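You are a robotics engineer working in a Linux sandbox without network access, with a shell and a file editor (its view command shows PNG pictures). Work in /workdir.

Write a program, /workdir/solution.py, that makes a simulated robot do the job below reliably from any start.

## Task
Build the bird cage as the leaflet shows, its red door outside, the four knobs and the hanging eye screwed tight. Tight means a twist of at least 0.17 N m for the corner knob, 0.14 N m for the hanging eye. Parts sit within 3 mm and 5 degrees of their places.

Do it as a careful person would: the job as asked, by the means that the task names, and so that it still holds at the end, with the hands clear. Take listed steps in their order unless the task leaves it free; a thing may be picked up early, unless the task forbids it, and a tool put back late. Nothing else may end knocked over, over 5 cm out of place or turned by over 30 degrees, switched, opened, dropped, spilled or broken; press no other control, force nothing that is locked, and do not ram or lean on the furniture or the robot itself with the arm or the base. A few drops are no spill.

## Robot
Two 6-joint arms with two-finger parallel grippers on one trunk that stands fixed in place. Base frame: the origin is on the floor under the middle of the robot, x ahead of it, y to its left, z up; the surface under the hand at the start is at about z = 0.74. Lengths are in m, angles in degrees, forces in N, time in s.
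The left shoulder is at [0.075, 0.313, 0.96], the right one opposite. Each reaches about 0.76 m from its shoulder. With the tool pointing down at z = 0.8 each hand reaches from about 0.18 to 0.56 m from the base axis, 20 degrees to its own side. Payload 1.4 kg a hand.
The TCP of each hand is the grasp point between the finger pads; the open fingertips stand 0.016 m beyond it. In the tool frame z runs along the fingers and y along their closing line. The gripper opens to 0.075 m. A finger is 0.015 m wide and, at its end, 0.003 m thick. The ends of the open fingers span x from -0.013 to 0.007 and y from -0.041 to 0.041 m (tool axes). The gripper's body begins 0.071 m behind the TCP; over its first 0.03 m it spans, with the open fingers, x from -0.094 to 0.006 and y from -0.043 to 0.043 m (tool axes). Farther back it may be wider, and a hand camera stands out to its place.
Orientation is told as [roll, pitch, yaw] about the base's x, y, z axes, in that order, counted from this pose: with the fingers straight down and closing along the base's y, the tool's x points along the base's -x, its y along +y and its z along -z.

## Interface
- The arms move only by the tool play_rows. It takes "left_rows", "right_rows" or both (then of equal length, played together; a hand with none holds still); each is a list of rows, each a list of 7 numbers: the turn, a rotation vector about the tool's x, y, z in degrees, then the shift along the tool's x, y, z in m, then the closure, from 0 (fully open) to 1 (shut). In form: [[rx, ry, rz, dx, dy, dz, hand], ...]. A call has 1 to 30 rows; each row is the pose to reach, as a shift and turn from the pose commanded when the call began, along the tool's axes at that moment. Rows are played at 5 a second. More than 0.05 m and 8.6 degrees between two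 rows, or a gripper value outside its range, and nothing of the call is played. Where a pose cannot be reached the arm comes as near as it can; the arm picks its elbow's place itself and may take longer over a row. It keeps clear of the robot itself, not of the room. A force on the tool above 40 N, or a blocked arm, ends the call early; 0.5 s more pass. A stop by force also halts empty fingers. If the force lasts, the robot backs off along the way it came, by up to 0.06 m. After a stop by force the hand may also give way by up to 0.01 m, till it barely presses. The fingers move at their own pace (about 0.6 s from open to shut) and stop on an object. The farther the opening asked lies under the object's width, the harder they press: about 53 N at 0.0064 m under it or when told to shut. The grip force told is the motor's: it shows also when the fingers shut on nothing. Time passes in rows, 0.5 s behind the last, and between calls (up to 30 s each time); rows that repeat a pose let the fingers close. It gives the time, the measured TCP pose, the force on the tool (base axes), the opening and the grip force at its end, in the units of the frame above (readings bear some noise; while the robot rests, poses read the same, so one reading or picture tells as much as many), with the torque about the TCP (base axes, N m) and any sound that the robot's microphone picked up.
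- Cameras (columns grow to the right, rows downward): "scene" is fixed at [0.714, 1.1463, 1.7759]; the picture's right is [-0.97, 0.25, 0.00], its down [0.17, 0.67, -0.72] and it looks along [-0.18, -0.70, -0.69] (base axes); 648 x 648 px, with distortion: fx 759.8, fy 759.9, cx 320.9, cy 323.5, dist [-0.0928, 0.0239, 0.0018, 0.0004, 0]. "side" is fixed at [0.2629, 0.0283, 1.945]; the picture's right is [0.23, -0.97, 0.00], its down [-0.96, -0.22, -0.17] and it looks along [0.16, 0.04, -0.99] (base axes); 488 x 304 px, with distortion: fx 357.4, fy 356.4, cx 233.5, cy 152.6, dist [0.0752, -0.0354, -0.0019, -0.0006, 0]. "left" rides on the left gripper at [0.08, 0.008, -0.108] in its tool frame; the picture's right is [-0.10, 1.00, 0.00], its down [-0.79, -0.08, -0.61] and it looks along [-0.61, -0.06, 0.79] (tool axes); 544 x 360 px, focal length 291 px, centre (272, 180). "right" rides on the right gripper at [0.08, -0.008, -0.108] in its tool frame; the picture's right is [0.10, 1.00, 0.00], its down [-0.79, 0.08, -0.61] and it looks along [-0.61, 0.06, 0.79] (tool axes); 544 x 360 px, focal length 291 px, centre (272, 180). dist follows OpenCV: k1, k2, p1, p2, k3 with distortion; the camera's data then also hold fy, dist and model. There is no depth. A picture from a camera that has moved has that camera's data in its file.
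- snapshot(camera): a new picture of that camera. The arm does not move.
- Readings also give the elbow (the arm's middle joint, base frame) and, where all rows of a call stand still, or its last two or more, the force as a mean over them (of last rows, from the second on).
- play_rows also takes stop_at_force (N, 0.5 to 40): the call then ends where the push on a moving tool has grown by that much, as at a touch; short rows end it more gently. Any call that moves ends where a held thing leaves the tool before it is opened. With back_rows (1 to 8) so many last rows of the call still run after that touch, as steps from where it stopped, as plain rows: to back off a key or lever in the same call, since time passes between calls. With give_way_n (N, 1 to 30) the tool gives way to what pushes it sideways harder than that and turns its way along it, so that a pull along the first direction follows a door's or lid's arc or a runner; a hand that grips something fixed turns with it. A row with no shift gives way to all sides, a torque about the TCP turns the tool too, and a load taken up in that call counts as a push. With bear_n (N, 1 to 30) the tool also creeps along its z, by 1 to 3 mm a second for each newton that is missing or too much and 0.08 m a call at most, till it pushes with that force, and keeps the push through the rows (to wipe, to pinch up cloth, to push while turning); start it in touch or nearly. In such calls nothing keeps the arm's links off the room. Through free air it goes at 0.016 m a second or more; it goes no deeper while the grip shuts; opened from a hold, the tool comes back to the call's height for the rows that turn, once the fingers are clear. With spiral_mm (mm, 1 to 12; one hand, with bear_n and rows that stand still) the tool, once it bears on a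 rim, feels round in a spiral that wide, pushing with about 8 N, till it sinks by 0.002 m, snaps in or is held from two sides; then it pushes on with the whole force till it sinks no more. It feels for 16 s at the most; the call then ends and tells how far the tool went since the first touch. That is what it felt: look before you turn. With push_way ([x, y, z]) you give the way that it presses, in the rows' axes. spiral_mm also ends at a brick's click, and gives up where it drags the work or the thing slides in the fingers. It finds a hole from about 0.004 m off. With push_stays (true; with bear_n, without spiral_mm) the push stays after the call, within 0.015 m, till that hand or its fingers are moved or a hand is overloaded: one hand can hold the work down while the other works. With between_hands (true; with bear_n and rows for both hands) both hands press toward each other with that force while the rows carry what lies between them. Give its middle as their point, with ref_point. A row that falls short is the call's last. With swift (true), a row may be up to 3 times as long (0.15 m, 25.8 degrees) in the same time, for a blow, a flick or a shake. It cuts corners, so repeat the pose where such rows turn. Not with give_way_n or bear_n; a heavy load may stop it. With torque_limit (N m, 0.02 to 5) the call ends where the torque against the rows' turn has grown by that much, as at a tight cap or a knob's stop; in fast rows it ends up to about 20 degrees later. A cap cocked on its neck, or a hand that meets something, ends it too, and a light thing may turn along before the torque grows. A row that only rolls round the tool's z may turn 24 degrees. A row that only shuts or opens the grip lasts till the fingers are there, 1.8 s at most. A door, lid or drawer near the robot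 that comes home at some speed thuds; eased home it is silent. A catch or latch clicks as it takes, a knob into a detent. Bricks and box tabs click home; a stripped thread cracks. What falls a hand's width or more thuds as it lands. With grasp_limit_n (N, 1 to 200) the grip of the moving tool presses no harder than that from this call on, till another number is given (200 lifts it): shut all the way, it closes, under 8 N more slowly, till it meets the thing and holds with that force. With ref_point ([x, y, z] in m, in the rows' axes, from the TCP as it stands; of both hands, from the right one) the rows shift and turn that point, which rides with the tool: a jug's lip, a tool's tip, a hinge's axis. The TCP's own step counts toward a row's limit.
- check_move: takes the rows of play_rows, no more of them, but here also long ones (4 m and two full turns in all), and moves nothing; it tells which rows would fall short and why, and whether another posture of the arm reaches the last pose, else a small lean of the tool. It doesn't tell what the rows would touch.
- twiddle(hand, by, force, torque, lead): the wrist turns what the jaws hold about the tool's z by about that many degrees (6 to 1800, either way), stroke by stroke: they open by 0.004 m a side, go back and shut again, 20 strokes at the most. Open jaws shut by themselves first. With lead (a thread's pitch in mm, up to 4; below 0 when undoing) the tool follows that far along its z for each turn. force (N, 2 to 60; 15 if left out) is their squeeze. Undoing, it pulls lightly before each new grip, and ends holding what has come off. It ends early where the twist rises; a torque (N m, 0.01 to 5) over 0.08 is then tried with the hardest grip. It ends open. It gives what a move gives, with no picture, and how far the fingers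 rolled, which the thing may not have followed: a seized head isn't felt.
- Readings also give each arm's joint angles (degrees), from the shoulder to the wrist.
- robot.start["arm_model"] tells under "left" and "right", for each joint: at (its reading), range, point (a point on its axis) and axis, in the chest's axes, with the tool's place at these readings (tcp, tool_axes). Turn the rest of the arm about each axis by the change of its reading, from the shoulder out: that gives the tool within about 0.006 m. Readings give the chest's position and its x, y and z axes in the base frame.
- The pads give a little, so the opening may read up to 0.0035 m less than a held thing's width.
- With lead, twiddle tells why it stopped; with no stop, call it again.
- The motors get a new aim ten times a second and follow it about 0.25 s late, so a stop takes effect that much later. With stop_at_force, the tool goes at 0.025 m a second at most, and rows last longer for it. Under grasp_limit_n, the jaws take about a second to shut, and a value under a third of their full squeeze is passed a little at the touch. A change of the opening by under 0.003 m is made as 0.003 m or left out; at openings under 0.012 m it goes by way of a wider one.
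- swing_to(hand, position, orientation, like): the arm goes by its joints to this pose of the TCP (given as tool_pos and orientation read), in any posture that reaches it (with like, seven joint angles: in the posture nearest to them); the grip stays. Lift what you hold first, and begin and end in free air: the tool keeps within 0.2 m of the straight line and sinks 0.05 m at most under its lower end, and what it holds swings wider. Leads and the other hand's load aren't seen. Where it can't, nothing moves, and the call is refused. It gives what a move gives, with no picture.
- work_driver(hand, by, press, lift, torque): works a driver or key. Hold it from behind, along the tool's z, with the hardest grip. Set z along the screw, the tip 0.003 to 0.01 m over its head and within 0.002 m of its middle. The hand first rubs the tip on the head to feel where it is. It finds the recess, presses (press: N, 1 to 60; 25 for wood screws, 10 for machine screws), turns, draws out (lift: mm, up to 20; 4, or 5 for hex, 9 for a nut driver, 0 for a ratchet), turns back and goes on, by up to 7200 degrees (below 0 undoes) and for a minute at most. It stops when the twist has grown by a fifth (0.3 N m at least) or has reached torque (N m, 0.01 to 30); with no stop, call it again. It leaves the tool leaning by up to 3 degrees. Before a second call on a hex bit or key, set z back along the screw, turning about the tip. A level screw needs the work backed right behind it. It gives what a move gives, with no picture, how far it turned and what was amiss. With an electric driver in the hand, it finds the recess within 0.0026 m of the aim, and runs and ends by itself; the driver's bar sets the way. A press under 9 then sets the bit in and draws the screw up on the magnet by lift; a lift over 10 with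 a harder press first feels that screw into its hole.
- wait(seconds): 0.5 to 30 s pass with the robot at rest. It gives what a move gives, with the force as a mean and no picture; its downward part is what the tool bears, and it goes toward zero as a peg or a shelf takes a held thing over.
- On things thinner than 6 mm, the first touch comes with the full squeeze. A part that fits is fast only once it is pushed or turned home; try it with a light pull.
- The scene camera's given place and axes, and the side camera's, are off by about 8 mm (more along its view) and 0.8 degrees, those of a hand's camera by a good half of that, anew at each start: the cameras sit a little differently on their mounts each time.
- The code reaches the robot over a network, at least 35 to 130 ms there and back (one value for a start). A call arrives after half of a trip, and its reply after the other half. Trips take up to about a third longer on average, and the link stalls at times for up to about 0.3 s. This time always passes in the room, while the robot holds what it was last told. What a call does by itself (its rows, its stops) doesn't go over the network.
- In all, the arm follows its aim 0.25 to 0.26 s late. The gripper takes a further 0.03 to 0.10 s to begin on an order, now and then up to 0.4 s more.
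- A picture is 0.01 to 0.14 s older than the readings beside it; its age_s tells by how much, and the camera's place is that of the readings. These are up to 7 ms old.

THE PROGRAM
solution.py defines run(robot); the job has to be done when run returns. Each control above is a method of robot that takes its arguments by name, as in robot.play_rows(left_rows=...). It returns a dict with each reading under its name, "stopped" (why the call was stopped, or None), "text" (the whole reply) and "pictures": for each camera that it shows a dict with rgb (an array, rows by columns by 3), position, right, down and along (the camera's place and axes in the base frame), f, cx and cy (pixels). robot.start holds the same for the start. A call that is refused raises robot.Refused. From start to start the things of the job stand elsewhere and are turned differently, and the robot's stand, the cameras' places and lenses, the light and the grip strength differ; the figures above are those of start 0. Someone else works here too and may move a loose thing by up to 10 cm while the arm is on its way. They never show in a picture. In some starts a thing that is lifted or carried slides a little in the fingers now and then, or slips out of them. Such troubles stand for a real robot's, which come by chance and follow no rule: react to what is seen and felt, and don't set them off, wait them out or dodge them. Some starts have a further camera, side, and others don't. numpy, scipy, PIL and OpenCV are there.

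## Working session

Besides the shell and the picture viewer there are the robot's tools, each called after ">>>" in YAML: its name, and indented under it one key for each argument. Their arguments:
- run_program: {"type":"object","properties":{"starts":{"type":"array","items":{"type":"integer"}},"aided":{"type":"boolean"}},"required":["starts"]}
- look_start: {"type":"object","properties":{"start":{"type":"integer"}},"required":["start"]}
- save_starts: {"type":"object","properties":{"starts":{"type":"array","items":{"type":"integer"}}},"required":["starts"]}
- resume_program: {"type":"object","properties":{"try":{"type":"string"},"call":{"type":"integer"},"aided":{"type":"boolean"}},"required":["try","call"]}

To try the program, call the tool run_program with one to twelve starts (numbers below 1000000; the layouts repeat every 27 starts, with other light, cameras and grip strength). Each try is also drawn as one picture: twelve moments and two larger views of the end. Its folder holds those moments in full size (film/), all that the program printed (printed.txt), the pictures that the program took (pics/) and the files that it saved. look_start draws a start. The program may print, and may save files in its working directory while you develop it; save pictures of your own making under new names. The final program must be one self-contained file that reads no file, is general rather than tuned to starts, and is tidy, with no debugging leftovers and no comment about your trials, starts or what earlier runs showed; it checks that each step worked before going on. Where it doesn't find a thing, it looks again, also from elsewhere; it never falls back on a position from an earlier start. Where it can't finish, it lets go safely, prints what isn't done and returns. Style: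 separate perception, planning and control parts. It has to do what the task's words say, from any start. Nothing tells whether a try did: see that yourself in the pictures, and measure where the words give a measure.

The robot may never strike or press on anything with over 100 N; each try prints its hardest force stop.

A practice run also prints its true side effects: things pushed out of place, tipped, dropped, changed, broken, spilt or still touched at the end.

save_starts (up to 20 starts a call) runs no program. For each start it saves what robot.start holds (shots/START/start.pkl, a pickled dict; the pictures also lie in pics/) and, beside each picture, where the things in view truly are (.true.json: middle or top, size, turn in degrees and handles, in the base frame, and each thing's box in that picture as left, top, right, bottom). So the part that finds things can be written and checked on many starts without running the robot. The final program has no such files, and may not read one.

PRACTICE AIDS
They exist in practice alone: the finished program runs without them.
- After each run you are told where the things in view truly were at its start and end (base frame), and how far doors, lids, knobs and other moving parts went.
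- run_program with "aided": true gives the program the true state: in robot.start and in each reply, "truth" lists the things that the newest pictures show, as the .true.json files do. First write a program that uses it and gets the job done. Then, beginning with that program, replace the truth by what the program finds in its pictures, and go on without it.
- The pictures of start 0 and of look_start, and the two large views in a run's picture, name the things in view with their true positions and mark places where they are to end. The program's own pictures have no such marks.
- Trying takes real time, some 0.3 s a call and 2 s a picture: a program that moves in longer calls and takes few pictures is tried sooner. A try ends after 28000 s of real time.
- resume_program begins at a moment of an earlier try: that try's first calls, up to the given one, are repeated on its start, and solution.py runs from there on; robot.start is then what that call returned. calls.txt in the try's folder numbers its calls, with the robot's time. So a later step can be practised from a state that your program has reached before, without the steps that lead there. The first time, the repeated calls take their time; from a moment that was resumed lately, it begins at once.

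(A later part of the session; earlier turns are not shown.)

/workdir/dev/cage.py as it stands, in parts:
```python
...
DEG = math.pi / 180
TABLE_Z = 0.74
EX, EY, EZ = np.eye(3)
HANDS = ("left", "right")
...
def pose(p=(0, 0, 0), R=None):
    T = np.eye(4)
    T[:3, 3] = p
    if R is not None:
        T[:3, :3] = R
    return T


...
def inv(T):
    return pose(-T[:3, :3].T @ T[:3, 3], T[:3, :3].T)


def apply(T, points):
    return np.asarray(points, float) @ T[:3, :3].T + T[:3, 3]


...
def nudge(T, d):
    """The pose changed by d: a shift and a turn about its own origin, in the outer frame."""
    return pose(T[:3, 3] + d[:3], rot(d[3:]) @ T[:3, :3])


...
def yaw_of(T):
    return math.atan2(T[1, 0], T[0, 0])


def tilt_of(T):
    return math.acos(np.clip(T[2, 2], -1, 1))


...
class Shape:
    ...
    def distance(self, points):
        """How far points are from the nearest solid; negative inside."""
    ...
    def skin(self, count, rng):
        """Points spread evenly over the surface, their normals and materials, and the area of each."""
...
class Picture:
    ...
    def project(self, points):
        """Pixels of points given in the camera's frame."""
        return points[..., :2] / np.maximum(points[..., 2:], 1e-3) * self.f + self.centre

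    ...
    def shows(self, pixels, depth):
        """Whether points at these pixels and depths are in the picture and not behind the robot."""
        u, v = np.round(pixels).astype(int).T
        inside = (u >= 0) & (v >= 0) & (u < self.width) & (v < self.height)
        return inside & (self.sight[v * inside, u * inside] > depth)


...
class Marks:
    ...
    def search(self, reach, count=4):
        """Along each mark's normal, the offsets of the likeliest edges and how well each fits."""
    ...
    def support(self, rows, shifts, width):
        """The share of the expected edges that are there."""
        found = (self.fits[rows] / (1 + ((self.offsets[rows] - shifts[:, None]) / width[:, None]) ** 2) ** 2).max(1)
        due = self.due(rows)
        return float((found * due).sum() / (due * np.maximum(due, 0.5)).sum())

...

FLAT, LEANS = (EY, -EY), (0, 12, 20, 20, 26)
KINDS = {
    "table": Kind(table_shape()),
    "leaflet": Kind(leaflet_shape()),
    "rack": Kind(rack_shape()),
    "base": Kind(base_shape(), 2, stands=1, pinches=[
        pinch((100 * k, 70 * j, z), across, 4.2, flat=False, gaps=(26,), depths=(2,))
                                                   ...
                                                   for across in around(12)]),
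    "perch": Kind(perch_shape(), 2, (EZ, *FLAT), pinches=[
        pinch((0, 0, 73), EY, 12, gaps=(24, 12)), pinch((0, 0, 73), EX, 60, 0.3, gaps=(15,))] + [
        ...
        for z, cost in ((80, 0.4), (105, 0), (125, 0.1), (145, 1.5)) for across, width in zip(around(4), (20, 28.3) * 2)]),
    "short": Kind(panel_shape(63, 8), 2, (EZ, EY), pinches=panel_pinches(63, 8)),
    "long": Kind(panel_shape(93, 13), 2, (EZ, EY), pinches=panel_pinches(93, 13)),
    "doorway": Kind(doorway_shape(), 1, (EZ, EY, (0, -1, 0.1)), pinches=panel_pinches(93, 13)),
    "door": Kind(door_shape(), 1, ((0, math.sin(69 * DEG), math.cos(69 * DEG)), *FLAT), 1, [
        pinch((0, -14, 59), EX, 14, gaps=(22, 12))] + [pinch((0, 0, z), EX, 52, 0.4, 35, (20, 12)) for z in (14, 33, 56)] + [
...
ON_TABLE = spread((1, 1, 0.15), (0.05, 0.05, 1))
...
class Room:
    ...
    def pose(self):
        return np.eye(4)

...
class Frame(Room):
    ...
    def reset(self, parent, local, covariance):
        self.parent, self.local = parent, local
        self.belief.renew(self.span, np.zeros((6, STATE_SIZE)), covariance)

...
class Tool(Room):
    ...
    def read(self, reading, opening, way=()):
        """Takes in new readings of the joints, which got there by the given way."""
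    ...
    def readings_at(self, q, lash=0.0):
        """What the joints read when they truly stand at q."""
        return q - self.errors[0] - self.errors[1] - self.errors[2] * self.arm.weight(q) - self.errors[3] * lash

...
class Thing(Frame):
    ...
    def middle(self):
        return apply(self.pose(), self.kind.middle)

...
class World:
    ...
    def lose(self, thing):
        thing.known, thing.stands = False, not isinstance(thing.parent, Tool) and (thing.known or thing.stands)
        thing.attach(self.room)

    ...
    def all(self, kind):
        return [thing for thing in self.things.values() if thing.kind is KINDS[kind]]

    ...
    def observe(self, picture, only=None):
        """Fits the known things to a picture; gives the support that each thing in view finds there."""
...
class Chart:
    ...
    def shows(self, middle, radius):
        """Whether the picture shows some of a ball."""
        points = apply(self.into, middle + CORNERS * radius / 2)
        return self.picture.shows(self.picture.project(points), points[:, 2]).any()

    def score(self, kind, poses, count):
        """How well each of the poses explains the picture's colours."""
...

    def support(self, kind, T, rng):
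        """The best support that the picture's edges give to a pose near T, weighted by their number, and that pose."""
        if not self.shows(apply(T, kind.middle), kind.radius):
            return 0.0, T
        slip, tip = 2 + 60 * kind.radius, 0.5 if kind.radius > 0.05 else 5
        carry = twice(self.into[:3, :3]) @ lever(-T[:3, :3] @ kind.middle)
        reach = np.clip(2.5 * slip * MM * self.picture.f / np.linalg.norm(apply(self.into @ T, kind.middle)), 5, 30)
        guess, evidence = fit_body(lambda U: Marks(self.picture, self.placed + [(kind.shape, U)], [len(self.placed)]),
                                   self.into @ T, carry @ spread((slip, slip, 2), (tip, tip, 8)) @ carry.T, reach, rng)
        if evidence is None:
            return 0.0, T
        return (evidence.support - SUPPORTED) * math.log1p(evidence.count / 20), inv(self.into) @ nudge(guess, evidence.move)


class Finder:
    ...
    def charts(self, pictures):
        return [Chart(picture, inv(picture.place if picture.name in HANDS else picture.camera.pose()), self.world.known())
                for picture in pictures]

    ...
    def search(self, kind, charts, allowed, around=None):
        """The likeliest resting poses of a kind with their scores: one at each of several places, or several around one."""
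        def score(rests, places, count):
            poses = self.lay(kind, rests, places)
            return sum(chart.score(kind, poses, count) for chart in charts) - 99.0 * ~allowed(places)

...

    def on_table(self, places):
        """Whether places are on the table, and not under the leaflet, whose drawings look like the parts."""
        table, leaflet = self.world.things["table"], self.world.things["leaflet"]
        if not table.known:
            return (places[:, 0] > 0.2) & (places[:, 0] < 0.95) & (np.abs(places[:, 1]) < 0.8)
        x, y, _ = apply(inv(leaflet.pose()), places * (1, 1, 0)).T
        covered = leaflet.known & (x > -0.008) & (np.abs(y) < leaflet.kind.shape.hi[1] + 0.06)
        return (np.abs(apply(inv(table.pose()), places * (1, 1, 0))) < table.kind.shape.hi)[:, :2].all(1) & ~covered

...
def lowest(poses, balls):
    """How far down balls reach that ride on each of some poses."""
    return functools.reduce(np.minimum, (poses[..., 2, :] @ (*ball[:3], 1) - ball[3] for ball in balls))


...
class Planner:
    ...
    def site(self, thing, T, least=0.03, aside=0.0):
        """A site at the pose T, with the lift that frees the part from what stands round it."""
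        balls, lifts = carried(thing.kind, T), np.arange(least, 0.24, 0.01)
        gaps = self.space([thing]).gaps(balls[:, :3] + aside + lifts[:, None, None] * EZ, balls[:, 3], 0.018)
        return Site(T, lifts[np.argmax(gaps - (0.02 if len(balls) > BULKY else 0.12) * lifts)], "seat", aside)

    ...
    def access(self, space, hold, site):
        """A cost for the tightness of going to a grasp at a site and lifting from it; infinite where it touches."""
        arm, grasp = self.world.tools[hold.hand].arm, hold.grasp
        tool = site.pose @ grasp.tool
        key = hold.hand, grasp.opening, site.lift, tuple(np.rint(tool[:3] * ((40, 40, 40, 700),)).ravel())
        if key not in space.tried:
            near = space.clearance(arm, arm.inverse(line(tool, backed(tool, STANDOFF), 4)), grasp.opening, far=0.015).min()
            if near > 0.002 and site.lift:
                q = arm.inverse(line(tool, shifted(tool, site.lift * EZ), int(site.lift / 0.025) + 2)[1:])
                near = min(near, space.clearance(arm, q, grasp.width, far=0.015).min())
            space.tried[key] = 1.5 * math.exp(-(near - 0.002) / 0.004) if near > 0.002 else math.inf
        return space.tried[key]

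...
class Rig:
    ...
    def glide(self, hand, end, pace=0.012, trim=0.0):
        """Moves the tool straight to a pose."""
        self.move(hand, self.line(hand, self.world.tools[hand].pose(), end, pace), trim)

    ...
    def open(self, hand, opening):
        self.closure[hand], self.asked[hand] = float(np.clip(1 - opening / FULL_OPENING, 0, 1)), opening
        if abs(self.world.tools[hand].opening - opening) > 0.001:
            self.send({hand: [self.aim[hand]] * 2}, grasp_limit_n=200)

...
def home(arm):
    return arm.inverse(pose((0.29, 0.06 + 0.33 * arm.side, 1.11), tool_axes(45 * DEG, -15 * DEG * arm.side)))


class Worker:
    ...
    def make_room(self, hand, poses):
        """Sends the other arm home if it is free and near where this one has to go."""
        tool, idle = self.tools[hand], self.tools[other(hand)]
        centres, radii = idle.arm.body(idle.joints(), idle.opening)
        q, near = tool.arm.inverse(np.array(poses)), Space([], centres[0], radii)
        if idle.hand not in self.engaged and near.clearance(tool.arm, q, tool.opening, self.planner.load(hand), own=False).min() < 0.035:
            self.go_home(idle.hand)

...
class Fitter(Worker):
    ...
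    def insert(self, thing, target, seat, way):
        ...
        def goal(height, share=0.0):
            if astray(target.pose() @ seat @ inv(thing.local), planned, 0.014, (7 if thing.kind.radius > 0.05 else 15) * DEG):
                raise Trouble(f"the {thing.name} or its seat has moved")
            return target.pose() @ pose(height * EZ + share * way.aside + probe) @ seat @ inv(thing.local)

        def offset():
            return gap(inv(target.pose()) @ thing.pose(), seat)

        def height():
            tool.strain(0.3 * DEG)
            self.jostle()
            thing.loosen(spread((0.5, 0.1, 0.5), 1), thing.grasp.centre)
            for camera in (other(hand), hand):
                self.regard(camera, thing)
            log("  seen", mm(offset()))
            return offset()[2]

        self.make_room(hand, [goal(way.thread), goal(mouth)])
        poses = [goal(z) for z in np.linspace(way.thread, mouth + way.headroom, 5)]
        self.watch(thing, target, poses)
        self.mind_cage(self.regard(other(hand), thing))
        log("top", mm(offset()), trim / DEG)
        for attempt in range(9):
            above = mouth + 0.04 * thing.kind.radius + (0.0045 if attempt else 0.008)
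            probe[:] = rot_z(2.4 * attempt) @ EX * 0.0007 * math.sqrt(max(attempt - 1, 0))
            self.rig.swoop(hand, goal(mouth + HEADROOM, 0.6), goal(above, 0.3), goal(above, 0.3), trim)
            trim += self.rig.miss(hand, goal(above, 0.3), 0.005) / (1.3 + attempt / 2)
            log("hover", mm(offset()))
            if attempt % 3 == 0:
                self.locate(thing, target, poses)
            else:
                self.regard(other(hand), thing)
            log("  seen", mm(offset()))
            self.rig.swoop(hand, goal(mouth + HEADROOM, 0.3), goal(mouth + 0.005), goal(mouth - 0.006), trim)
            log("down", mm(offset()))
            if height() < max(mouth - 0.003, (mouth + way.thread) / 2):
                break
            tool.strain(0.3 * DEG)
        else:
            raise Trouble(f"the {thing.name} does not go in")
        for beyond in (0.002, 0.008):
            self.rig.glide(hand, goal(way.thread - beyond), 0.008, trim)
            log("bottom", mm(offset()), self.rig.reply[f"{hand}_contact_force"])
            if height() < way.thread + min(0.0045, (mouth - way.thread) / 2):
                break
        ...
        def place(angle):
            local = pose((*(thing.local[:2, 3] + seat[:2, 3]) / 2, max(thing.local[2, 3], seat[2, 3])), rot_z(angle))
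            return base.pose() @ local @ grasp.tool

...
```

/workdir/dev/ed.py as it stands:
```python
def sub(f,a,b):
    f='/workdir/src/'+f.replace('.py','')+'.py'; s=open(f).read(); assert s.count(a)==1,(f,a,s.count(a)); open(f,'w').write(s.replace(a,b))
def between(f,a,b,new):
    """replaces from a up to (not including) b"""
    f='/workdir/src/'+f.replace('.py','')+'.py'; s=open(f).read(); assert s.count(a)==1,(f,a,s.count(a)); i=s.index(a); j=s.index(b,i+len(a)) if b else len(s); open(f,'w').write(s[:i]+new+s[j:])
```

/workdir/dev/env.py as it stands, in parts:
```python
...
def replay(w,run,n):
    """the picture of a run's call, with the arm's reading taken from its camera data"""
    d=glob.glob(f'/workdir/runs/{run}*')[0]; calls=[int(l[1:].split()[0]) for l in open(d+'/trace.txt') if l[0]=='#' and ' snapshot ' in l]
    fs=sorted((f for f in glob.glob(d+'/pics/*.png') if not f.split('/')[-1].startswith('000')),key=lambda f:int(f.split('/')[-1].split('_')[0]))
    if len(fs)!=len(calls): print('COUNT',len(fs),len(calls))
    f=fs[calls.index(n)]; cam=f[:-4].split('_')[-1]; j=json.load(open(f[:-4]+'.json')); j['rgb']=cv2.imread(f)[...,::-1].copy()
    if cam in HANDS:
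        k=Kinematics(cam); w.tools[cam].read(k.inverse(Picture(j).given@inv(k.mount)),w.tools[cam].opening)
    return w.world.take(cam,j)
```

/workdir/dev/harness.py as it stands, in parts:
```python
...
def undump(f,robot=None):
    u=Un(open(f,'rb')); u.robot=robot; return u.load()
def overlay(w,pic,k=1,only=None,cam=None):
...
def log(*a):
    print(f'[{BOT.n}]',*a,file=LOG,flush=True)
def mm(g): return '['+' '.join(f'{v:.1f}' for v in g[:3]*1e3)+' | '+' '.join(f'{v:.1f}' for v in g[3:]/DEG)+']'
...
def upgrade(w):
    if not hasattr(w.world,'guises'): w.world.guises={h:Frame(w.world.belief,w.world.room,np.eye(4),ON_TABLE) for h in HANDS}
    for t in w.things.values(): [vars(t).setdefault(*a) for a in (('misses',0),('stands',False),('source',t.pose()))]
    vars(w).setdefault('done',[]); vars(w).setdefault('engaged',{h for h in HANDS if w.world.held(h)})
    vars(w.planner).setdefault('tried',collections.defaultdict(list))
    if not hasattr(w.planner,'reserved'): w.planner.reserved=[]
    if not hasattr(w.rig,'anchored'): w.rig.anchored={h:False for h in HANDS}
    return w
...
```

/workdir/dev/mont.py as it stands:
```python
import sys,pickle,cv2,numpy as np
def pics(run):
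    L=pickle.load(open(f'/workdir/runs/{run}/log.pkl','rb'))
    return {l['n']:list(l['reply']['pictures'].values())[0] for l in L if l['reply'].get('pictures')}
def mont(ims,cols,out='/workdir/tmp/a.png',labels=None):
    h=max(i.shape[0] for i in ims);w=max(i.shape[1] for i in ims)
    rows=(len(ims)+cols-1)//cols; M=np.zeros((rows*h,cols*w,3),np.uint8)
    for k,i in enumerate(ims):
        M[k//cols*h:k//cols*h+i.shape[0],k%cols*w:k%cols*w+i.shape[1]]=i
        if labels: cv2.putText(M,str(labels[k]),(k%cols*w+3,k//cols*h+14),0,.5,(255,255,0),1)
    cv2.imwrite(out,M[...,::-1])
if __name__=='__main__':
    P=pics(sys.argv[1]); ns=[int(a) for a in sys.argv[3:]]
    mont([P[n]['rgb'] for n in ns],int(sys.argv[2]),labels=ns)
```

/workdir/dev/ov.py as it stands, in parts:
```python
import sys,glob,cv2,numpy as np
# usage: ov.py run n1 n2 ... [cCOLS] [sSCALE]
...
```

```bash
cd /workdir/runs; awk '/^\[490\] TROUBLE/,/^\[549\]/' 045_start225/log.txt | sed 's/ \(rack\|table\|leaflet\|long\|short[12]\|perch[12]\|doorway\|knob.\|cup.\|roof\|eye\|door\):[0-9.]*//g' | grep -v "views\|doubt\|MOVED \(cup\|perch\|tray\)\|retry\|hover\|ANCHOR" | cut -c1-125 | head -70
```

```text
[490] TROUBLE the left arm was stopped: stopped in row 30 (left hand): the arm was blocked; the commanded pose is now the mea
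    see 493 scene base:0.24 post2:0.03 post1:0.01 post3:0.05 tray:0.08
[493] route post 4 2.9 l[0,0,105]p46>seat
[494] MOVED base [379.  -2. 838.] -101.0 0 from estimate 11
[494] POSTS [None, 0, 0, -1] -101.0
    see 495 left post1:0.23 post4:0.36 base:0.30 post2:0.62
[495]     left 0.36 ERR [ 3.1 -8.  -7.9] tilt e4.8 t18 yaw e-0.6 t-3 true [-100.8  -68.5  301. ]
[495] hold [1.3 -0.2 -0.7 | -0.2 0.5 -0.2]
[495] CHECKPOINT over 1175s 1319r 202c 317M 199m
    see 498 right tray:0.15 base:0.13 post2:0.01 post4:0.02
    see 498 right post4:0.17
    see 498 right post4:0.17
[498]     right 0.02 ERR [ 3.9 -8.6 -8.3] tilt e4.7 t18 yaw e-0.6 t-3 true [-101.   -67.5  302. ]
[498] SLID base [0. 1. 0.] -13.5 0.21
    see 498 right tray:0.35 base:0.33 post2:0.09
[498] top [1.5 2.4 198.9 | -4.7 0.4 -1.0] [ 0.32 -1.91  1.01 -2.3   1.63  0.02]
[498] TROUBLE the post 4 or its seat has moved 
    see 502 scene base:0.51 post2:0.28 tray:0.36 post1:0.50 post3:0.46
[502] route post 4 2.9 l[0,0,105]p47>seat
    see 504 left post1:0.60 post4:0.36 base:0.49 post2:0.73
[504]     left 0.36 ERR [ 0.3  8.5 -8.3] tilt e4.6 t17 yaw e-0.7 t-1 true [-99.5 -85.6 304. ]
[504] hold [0.7 -0.4 -0.5 | 0.1 0.2 -0.2]
[504] CHECKPOINT over 1196s 1333r 204c 317M 199m
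    see 507 right tray:0.51 post3:0.24 post2:0.44 base:0.57 post4:0.05
    see 507 right post4:0.36
    see 507 right post4:0.39
[507]     right 0.05 ERR [ 0.5  8.  -8.4] tilt e4.6 t17 yaw e-0.7 t-1 true [-99.5 -85.6 304. ]
[507] top [0.3 -13.9 200.9 | -4.6 0.4 -0.7] [ 0.49 -1.89  1.38 -2.73  1.85 -0.07]
    see 510 right post3:0.35 base:0.53 tray:0.58 post2:0.33 post4:0.05
    see 510 right post4:0.51
[510]     right 0.51 ERR [ 0.8 -1.7 -7.8] tilt e14.0 t14 yaw e-0.9 t-1 true [-100.3  -81.6  294. ]
    see 511 left post1:0.59 base:0.55 post2:0.67 post4:0.64
[511]     left 0.64 ERR [-0.6 -2.2 -9.1] tilt e14.1 t14 yaw e-0.6 t-1 true [-100.3  -81.6  294. ]
    see 513 right tray:0.50 base:0.60 post4:0.36 post2:0.01
[513]     right 0.36 ERR [-0.4 -2.2 -9.6] tilt e13.9 t14 yaw e-0.9 t-1 true [-100.3  -81.6  294. ]
    see 514 left post1:0.58 post4:0.64 base:0.58 post2:0.71
[514]     left 0.64 ERR [-0.5 -2.2 -9.6] tilt e13.9 t14 yaw e-0.9 t-1 true [-100.3  -81.6  294. ]
[514]   seen [-0.7 -33.1 191.7 | -13.9 -0.1 -0.8]
[514] TROUBLE the post 4 or its seat has moved 
    see 517 scene base:0.53 post2:0.28 tray:0.36 post1:0.53 post3:0.46
[517] route post 4 3.4 l[0,0,105]p60>seat
    see 520 left post1:0.44 post4:0.65 base:0.36 post3:0.53
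[520]     left 0.65 ERR [ -0.7   0.3 -10.3] tilt e3.9 t4 yaw e-0.8 t-1 true [-99.6 -74.4 305. ]
[520] hold [-0.1 0.1 0.1 | -0.0 -0.0 0.0]
[520] CHECKPOINT over 1233s 1365r 209c 317M 199m
    see 523 right tray:0.50 base:0.59 post1:0.44 post3:0.34 post2:0.54 post4:0.21
    see 523 right post4:0.28
    see 523 right post4:0.28
[523]     right 0.21 ERR [  0.1   0.4 -10.4] tilt e4.1 t4 yaw e-0.7 t0 true [-100.6  -74.6  305. ]
[523] top [-2.7 -9.4 199.8 | -3.8 1.6 -0.6] [-0.18 -2.29  0.94 -2.49 -0.4   0.8 ]
    see 528 right base:0.60 post3:0.38 tray:0.64 post2:0.17 post4:0.48
[528]     right 0.48 ERR [  0.6  -0.2 -10.9] tilt e1.1 t1 yaw e-0.5 t0 true [-99.  -72.2 297. ]
    see 529 left post4:0.71 post1:0.44 base:0.48 post3:0.69
[529]     left 0.71 ERR [  0.6  -0.2 -11.1] tilt e1.1 t1 yaw e-0.5 t0 true [-99.  -72.2 297. ]
[529]   seen [1.6 -3.9 191.0 | -1.1 -0.0 -0.5]
[530] down [0.6 -1.0 175.9 | 0.1 -0.1 -0.2]
    see 531 right base:0.59 tray:0.66 post3:0.37 post2:0.17 post4:0.43
[531]     right 0.43 ERR [-0.6 -0.4 -9.5] tilt e0.9 t1 yaw e-0.3 t0 true [-99.2 -71.2 281. ]
    see 532 left post1:0.50 post4:0.72 base:0.48
[532]     left 0.72 ERR [-0.5 -0.4 -9.3] tilt e0.9 t1 yaw e-0.3 t0 true [-99.2 -71.2 281. ]
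[532]   seen [-1.0 -1.6 176.7 | 0.1 0.9 -0.3]
[534] POSTS [None, -1, 0, -1] -101.0
[534] bottom [100.1 -0.6 121.6 | 4.4 -27.0 -5.0] [-5.8, -1.0, 26.9]
    see 535 right tray:0.42 post3:0.37 base:0.38 post2:0.12 post4:0.14
    see 535 right post4:0.15
    see 535 right post4:0.15
[535]     right 0.14 ERR [ 25.9   3.4 -47.3] tilt e27.4 t33 yaw e-6.6 t-2 true [-60.2 -77.9 255. ]
[536] MOVED base [380.   0. 840.] -101.0 1 from estimate 3
    see 536 left base:0.25 post4:0.36
[536]     left 0.36 ERR [ 24.9   3.6 -45. ] tilt e26.9 t34 yaw e-6.2 t-2 true [-59.1 -78.7 253. ]
```

```bash
cd /workdir/dev; python - <<'E'
from ed import *
sub('h_plan','int(site.lift / 0.025) + 2)[1:])','int(site.lift / 0.025) + 2))')
E
python ov.py 045_start216 618 622 628 636 660 717 c3
```

```text
(no output)
```

View /workdir/tmp/a.png

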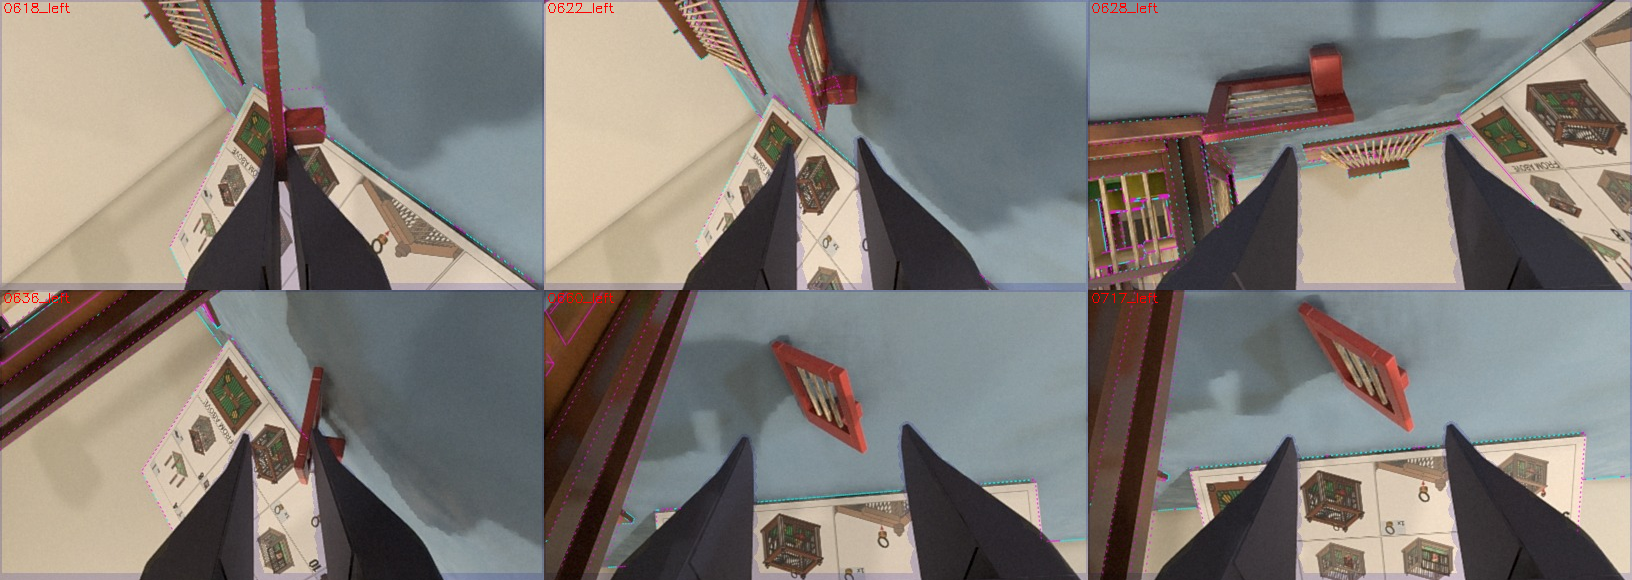

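```bash
cd /workdir/dev; cat > t.py <<'E'
from env import *
from scipy.spatial import ConvexHull
rng=np.random.default_rng(0)
for n in 'door knob eye cup perch tray roof short doorway'.split():
    k=KINDS[n]; s=k.shape; P=rng.uniform(s.lo,s.hi,(400000,3)); com=P[s.distance(P)<0].mean(0)
    pts=s.skin(60000,rng)[0]; pts=pts[ConvexHull(pts).vertices]-com
    # drop from random directions, descend on the support height
    U=unit_=rng.normal(size=(600,3)); U/=np.linalg.norm(U,axis=1)[:,None]
    H=lambda U:-(U@pts.T).min(-1)
    for it in range(400):
        V=U[:,None]+rng.normal(size=(len(U),12,3))*(.03 if it<330 else .004); V/=np.linalg.norm(V,axis=2)[...,None]
        V=np.concatenate([U[:,None],V],1); U=V[np.arange(len(U)),H(V).argmin(1)]
    if len(k.twins)>4: U=np.column_stack([np.hypot(U[:,0],U[:,1]),0*U[:,0],U[:,2]])
    elif len(k.twins)==2: U[:,:2]*=np.where(U[:,0]+.3*U[:,1]<0,-1,1)[:,None]
    out=[]
    for u in U:
        for o in out:
            if o[0]@u>.995: o[1]+=1; break
        else: out.append([u,1])
    print(n,(com*1000).round(1),[(o[0].round(2).tolist(),round(o[1]/6)) for o in sorted(out,key=lambda o:-o[1])][:8])
E
python t.py
```

```text
door [ 0.  -3.5 42.5] [([0.0, -1.0, -0.0], 40), ([0.0, 0.93, 0.36], 26), ([-0.72, 0.7, 0.0], 14), ([0.72, 0.7, 0.0], 12), ([0.0, 0.05, -1.0], 8)]
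knob [-0.  0. 10.] [([1.0, -0.0, -0.0], 52), ([0.86, 0.0, -0.5], 28), ([0.0, 0.0, 1.0], 20)]
eye [ 0.   0.  11.5] [([0.05, 0.97, -0.23], 88), ([-0.0, 0.0, 1.0], 12)]
cup [-0.1 -0.  12.8] [([1.0, -0.0, 0.0], 70), ([0.0, -0.0, 1.0], 20), ([0.0, 0.0, -1.0], 10)]
perch [-0.   0.  55.8] [([0.0, 1.0, 0.01], 100), ([0.0, -0.0, 1.0], 0)]
tray [-0.4 -0.1  4.6] [([0.0, -0.0, -1.0], 48), ([0.0, 0.0, 1.0], 45), ([0.0, 1.0, 0.0], 6), ([1.0, 0.0, 0.0], 2)]
roof [-0.4 -0.3 11.1] [([0.0, 0.55, -0.83], 53), ([0.0, -0.0, 1.0], 47)]
short [-0.2  0.  78. ] [([-0.0, 1.0, 0.0], 99), ([1.0, 0.0, -0.0], 1), ([0.0, 0.0, 1.0], 0), ([0.0, 0.0, -1.0], 0), ([0.0, 0.85, 0.53], 0)]
doorway [-0.1 -1.1 67. ] [([0.0, 1.0, -0.09], 53), ([-0.0, -1.0, 0.0], 47)]
```

```bash
cd /workdir/dev; cat > e.py <<'E'
from ed import *
sub('e_kit','(EZ, EY, (0, -1, 0.1))','(EZ, -EY, (0, 1, -0.09))')
sub('e_kit','((0, math.sin(69 * DEG), math.cos(69 * DEG)), *FLAT), 1, [','((0, 0.934, 0.358), -EY, (0.72, 0.7, 0), (-0.72, 0.7, 0), (0, 0.05, -1)), 1, [')
sub('e_kit','(EZ, *FLAT), pinches','(EZ, EY), pinches')
sub('e_kit','FLAT, LEANS = (EY, -EY), (0, 12, 20, 20, 26)','LEANS = (0, 12, 20, 20, 26)')
sub('k_fit','''        self.make_room(hand, [goal(way.thread), goal(mouth)])
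''','''        def entered():
            """Whether the part shows below the mouth of its guide, and then follows the hand farther down it."""
            if height() > max(mouth - 0.003, (mouth + way.thread) / 2):
                return False
            for z in (z for z in (mouth - 0.014, mouth - 0.03) if z > way.thread):
                self.rig.glide(hand, goal(z), 0.006, trim)
                log("stage", round(z * 1000), mm(offset()))
                if offset()[2] > z + 0.007:
                    return False
            return True

        self.make_room(hand, [goal(way.thread), goal(mouth)])
''')
sub('k_fit','''            if height() < max(mouth - 0.003, (mouth + way.thread) / 2):
''','''            if entered():
''')
sub('g_find','''    def on_table(self''','''    def prop(self, kind, charts, T):
        """The best score and pose near T for a thing that may lie propped on others."""
        cloud, outline = T[None] @ pose(kind.middle), np.pad(kind.points[::10] - kind.middle, ((0, 0), (0, 1)))
        for size in (1, 1, 0.7, 0.5, 0.35, 0.25, 0.15, 0.1, 0.06):
            moves = self.rng.normal(size=(200, 6)) * size * (0.015, 0.015, 0.02, 0.15, 0.15, 0.15)
            trials = np.array([nudge(cloud[k % len(cloud)], move) for k, move in enumerate(moves)])
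            trials[:, 2, 3] += np.maximum(TABLE_Z - lowest(trials, outline), 0)
            cloud = np.vstack([cloud, trials])
            merits = sum(chart.score(kind, cloud @ pose(-kind.middle), 300) for chart in charts)
            cloud = cloud[np.argsort(-merits)[:10]]
        supports, fitted = zip(*(chart.support(kind, cloud[0] @ pose(-kind.middle), self.rng, 2) for chart in charts))
        return merits.max() + 4 * sum(supports), fitted[np.argmax(supports)]

    def on_table(self''')
sub('g_find','''    def support(self, kind, T, rng):''','''    def support(self, kind, T, rng, tip=0.5):''')
sub('g_find','''0.5 if kind.radius > 0.05 else 5''','''tip if kind.radius > 0.05 else 5''')
E
python e.py; cat > t.py <<'E'
from env import *
cage.log=lambda *a:print('   ',*a) if 'score' in a[0] else 0; cage.mm=mm; cage.show=show; cage.tru=lambda *a:''
run,ck,a,b,name=sys.argv[1:6]; a,b=int(a),int(b)
w=upgrade(undump(f'/workdir/runs/{run}/ck/T{ck}.pkl')); k=w.things[name]; near=k.middle(); w.world.lose(k)
calls=[int(l[1:].split()[0]) for l in open(f'/workdir/runs/{run}/trace.txt') if l[0]=='#' and ' snapshot ' in l]
pics=[]
for t in w.tools.values(): t.read(t.readings_at(home(t.arm)),.075)
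for n in calls:
    if a<=n<=b:
        p=replay(w,run,n); w.world.observe(p); pics.append(p)
        if p.name in HANDS: t=w.tools[p.name]; t.read(t.readings_at(home(t.arm)),.075)
print([p.name[0] for p in pics])
F=w.finder; charts=F.charts(pics); kind=k.kind
allowed=lambda places:F.on_table(places)&(np.linalg.norm(places[:,:2]-near[:2],axis=1)<.15)
t0=time.time(); found=F.search(kind,charts,allowed)
for s,T in found[:2]: found+=F.search(kind,charts,allowed,apply(T,kind.middle))
found.sort(key=lambda p:-p[0]); print(time.time()-t0)
d=lambda s,T:f'{s:5.1f} {(apply(T,kind.middle)*1000).round()} {yaw_of(T)/DEG:5.0f} {tilt_of(T)/DEG:4.0f} {T[2,:3].round(2)}'
res=[]
for s,T in found[:12]: res.append(F.prop(kind,charts,T)); print(d(s,T),'->',d(*res[-1]))
print(time.time()-t0)
s,T=max(res,key=lambda p:p[0]); k.reset(w.world.room,T,ON_TABLE); k.known=True
best=sorted(pics,key=lambda p:np.linalg.norm(p.place[:3,3]-k.middle()))
ims=[overlay(w.world,p,1,[name])[:290,:,::-1] for p in best if p.name in HANDS and p.shows(p.project(apply(inv(p.place),k.middle()[None])),50).all()][:3]
cv2.imwrite(f'/workdir/tmp/b{name}.png',np.hstack(ims+[ims[0]*0]*(3-len(ims))))
E
python t.py 045_start227 635 638 656 doorway & python t.py 045_start222 684 686 706 roof > /tmp/o; wait; cat /tmp/o; python -c "
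import cv2,numpy as np; cv2.imwrite('/workdir/tmp/a.png',np.vstack([cv2.imread(f'/workdir/tmp/b{n}.png') for n in('doorway','roof')]))"
```

```text
['s', 'l', 'l', 'l', 's', 's']
5.2815351486206055
 11.4 [589. 240. 747.]   -35   90 [ 0. -1.  0.] ->  21.0 [592. 245. 783.]   -38   93 [-0.31 -0.95 -0.06]
 10.9 [591. 242. 747.]   145   90 [ 0. -1.  0.] ->  32.7 [593. 245. 776.]   142   86 [ 0.27 -0.96  0.06]
 10.6 [590. 241. 747.]   145   90 [ 0. -1.  0.] ->  32.3 [593. 245. 776.]   142   86 [ 0.27 -0.96  0.06]
  9.6 [590. 240. 746.]   143   95 [ 0.    1.   -0.09] ->  21.0 [590. 243. 762.]   142   94 [ 0.23  0.97 -0.07]
  9.3 [590. 240. 746.]   143   95 [ 0.    1.   -0.09] ->  21.2 [590. 243. 762.]   142   94 [ 0.23  0.97 -0.07]
  7.3 [600. 251. 746.]   -41   95 [ 0.    1.   -0.09] ->  31.3 [591. 246. 768.]   -38   86 [-0.27  0.96  0.07]
  6.1 [600. 250. 746.]   -41   95 [ 0.    1.   -0.09] ->  31.0 [591. 246. 768.]   -38   86 [-0.27  0.96  0.07]
  5.8 [600. 250. 746.]   -41   95 [ 0.    1.   -0.09] ->  30.9 [591. 246. 768.]   -38   86 [-0.27  0.96  0.07]
  2.1 [607. 252. 746.]  -124   95 [ 0.    1.   -0.09] ->   3.8 [591. 228. 752.]  -130   90 [0.15 0.99 0.01]
 -0.4 [611. 232. 747.]    63   90 [ 0. -1.  0.] ->  -0.5 [581. 239. 777.]    73   90 [ 0.31 -0.95 -0.  ]
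 -2.6 [580. 248. 816.]   -38    0 [0. 0. 1.] ->  -2.7 [573. 260. 833.]   -39   19 [-0.31 -0.1   0.95]
 -2.7 [581. 248. 816.]   -38    0 [0. 0. 1.] ->  -1.4 [572. 262. 829.]   -38   20 [-0.32 -0.1   0.94]
11.35868501663208
['s', 'l', 'r', 'r', 'r', 's', 's']
5.0020740032196045
 23.0 [ 650. -229.  772.]  -108    0 [0. 0. 1.] ->  44.4 [ 634. -233.  787.]  -107   11 [-0.   -0.2   0.98]
 22.9 [ 648. -228.  772.]    71    0 [0. 0. 1.] ->  43.8 [ 633. -230.  793.]    72   12 [-0.01  0.22  0.98]
 22.7 [ 650. -229.  772.]  -108    0 [0. 0. 1.] ->  43.9 [ 634. -232.  788.]  -107   11 [-0.   -0.2   0.98]
 22.7 [ 650. -229.  772.]  -108    0 [0. 0. 1.] ->  44.5 [ 634. -233.  787.]  -107   11 [-0.   -0.2   0.98]
 22.7 [ 650. -229.  772.]    72    0 [0. 0. 1.] ->  43.9 [ 633. -230.  792.]    72   12 [-0.01  0.21  0.98]
 22.5 [ 649. -228.  772.]    71    0 [0. 0. 1.] ->  44.0 [ 633. -230.  792.]    72   12 [-0.01  0.21  0.98]
 22.3 [ 649. -228.  772.]    71    0 [0. 0. 1.] ->  43.9 [ 633. -230.  793.]    72   12 [-0.01  0.22  0.98]
 22.1 [ 650. -229.  772.]  -108    0 [0. 0. 1.] ->  44.4 [ 634. -232.  788.]  -107   11 [-0.   -0.2   0.98]
 21.9 [ 650. -229.  772.]    72    0 [0. 0. 1.] ->  44.3 [ 634. -232.  788.]    73   12 [-0.    0.2   0.98]
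 21.4 [ 650. -229.  772.]    72    0 [0. 0. 1.] ->  43.5 [ 633. -230.  792.]    72   12 [-0.01  0.22  0.98]
  8.1 [ 648. -228.  772.]    71    0 [0. 0. 1.] ->  44.0 [ 633. -230.  792.]    72   12 [-0.01  0.21  0.98]
  4.9 [ 680. -221.  772.]   169    0 [0. 0. 1.] ->   9.9 [ 671. -203.  799.]   162   12 [0.2  0.06 0.98]
12.079172372817993
```

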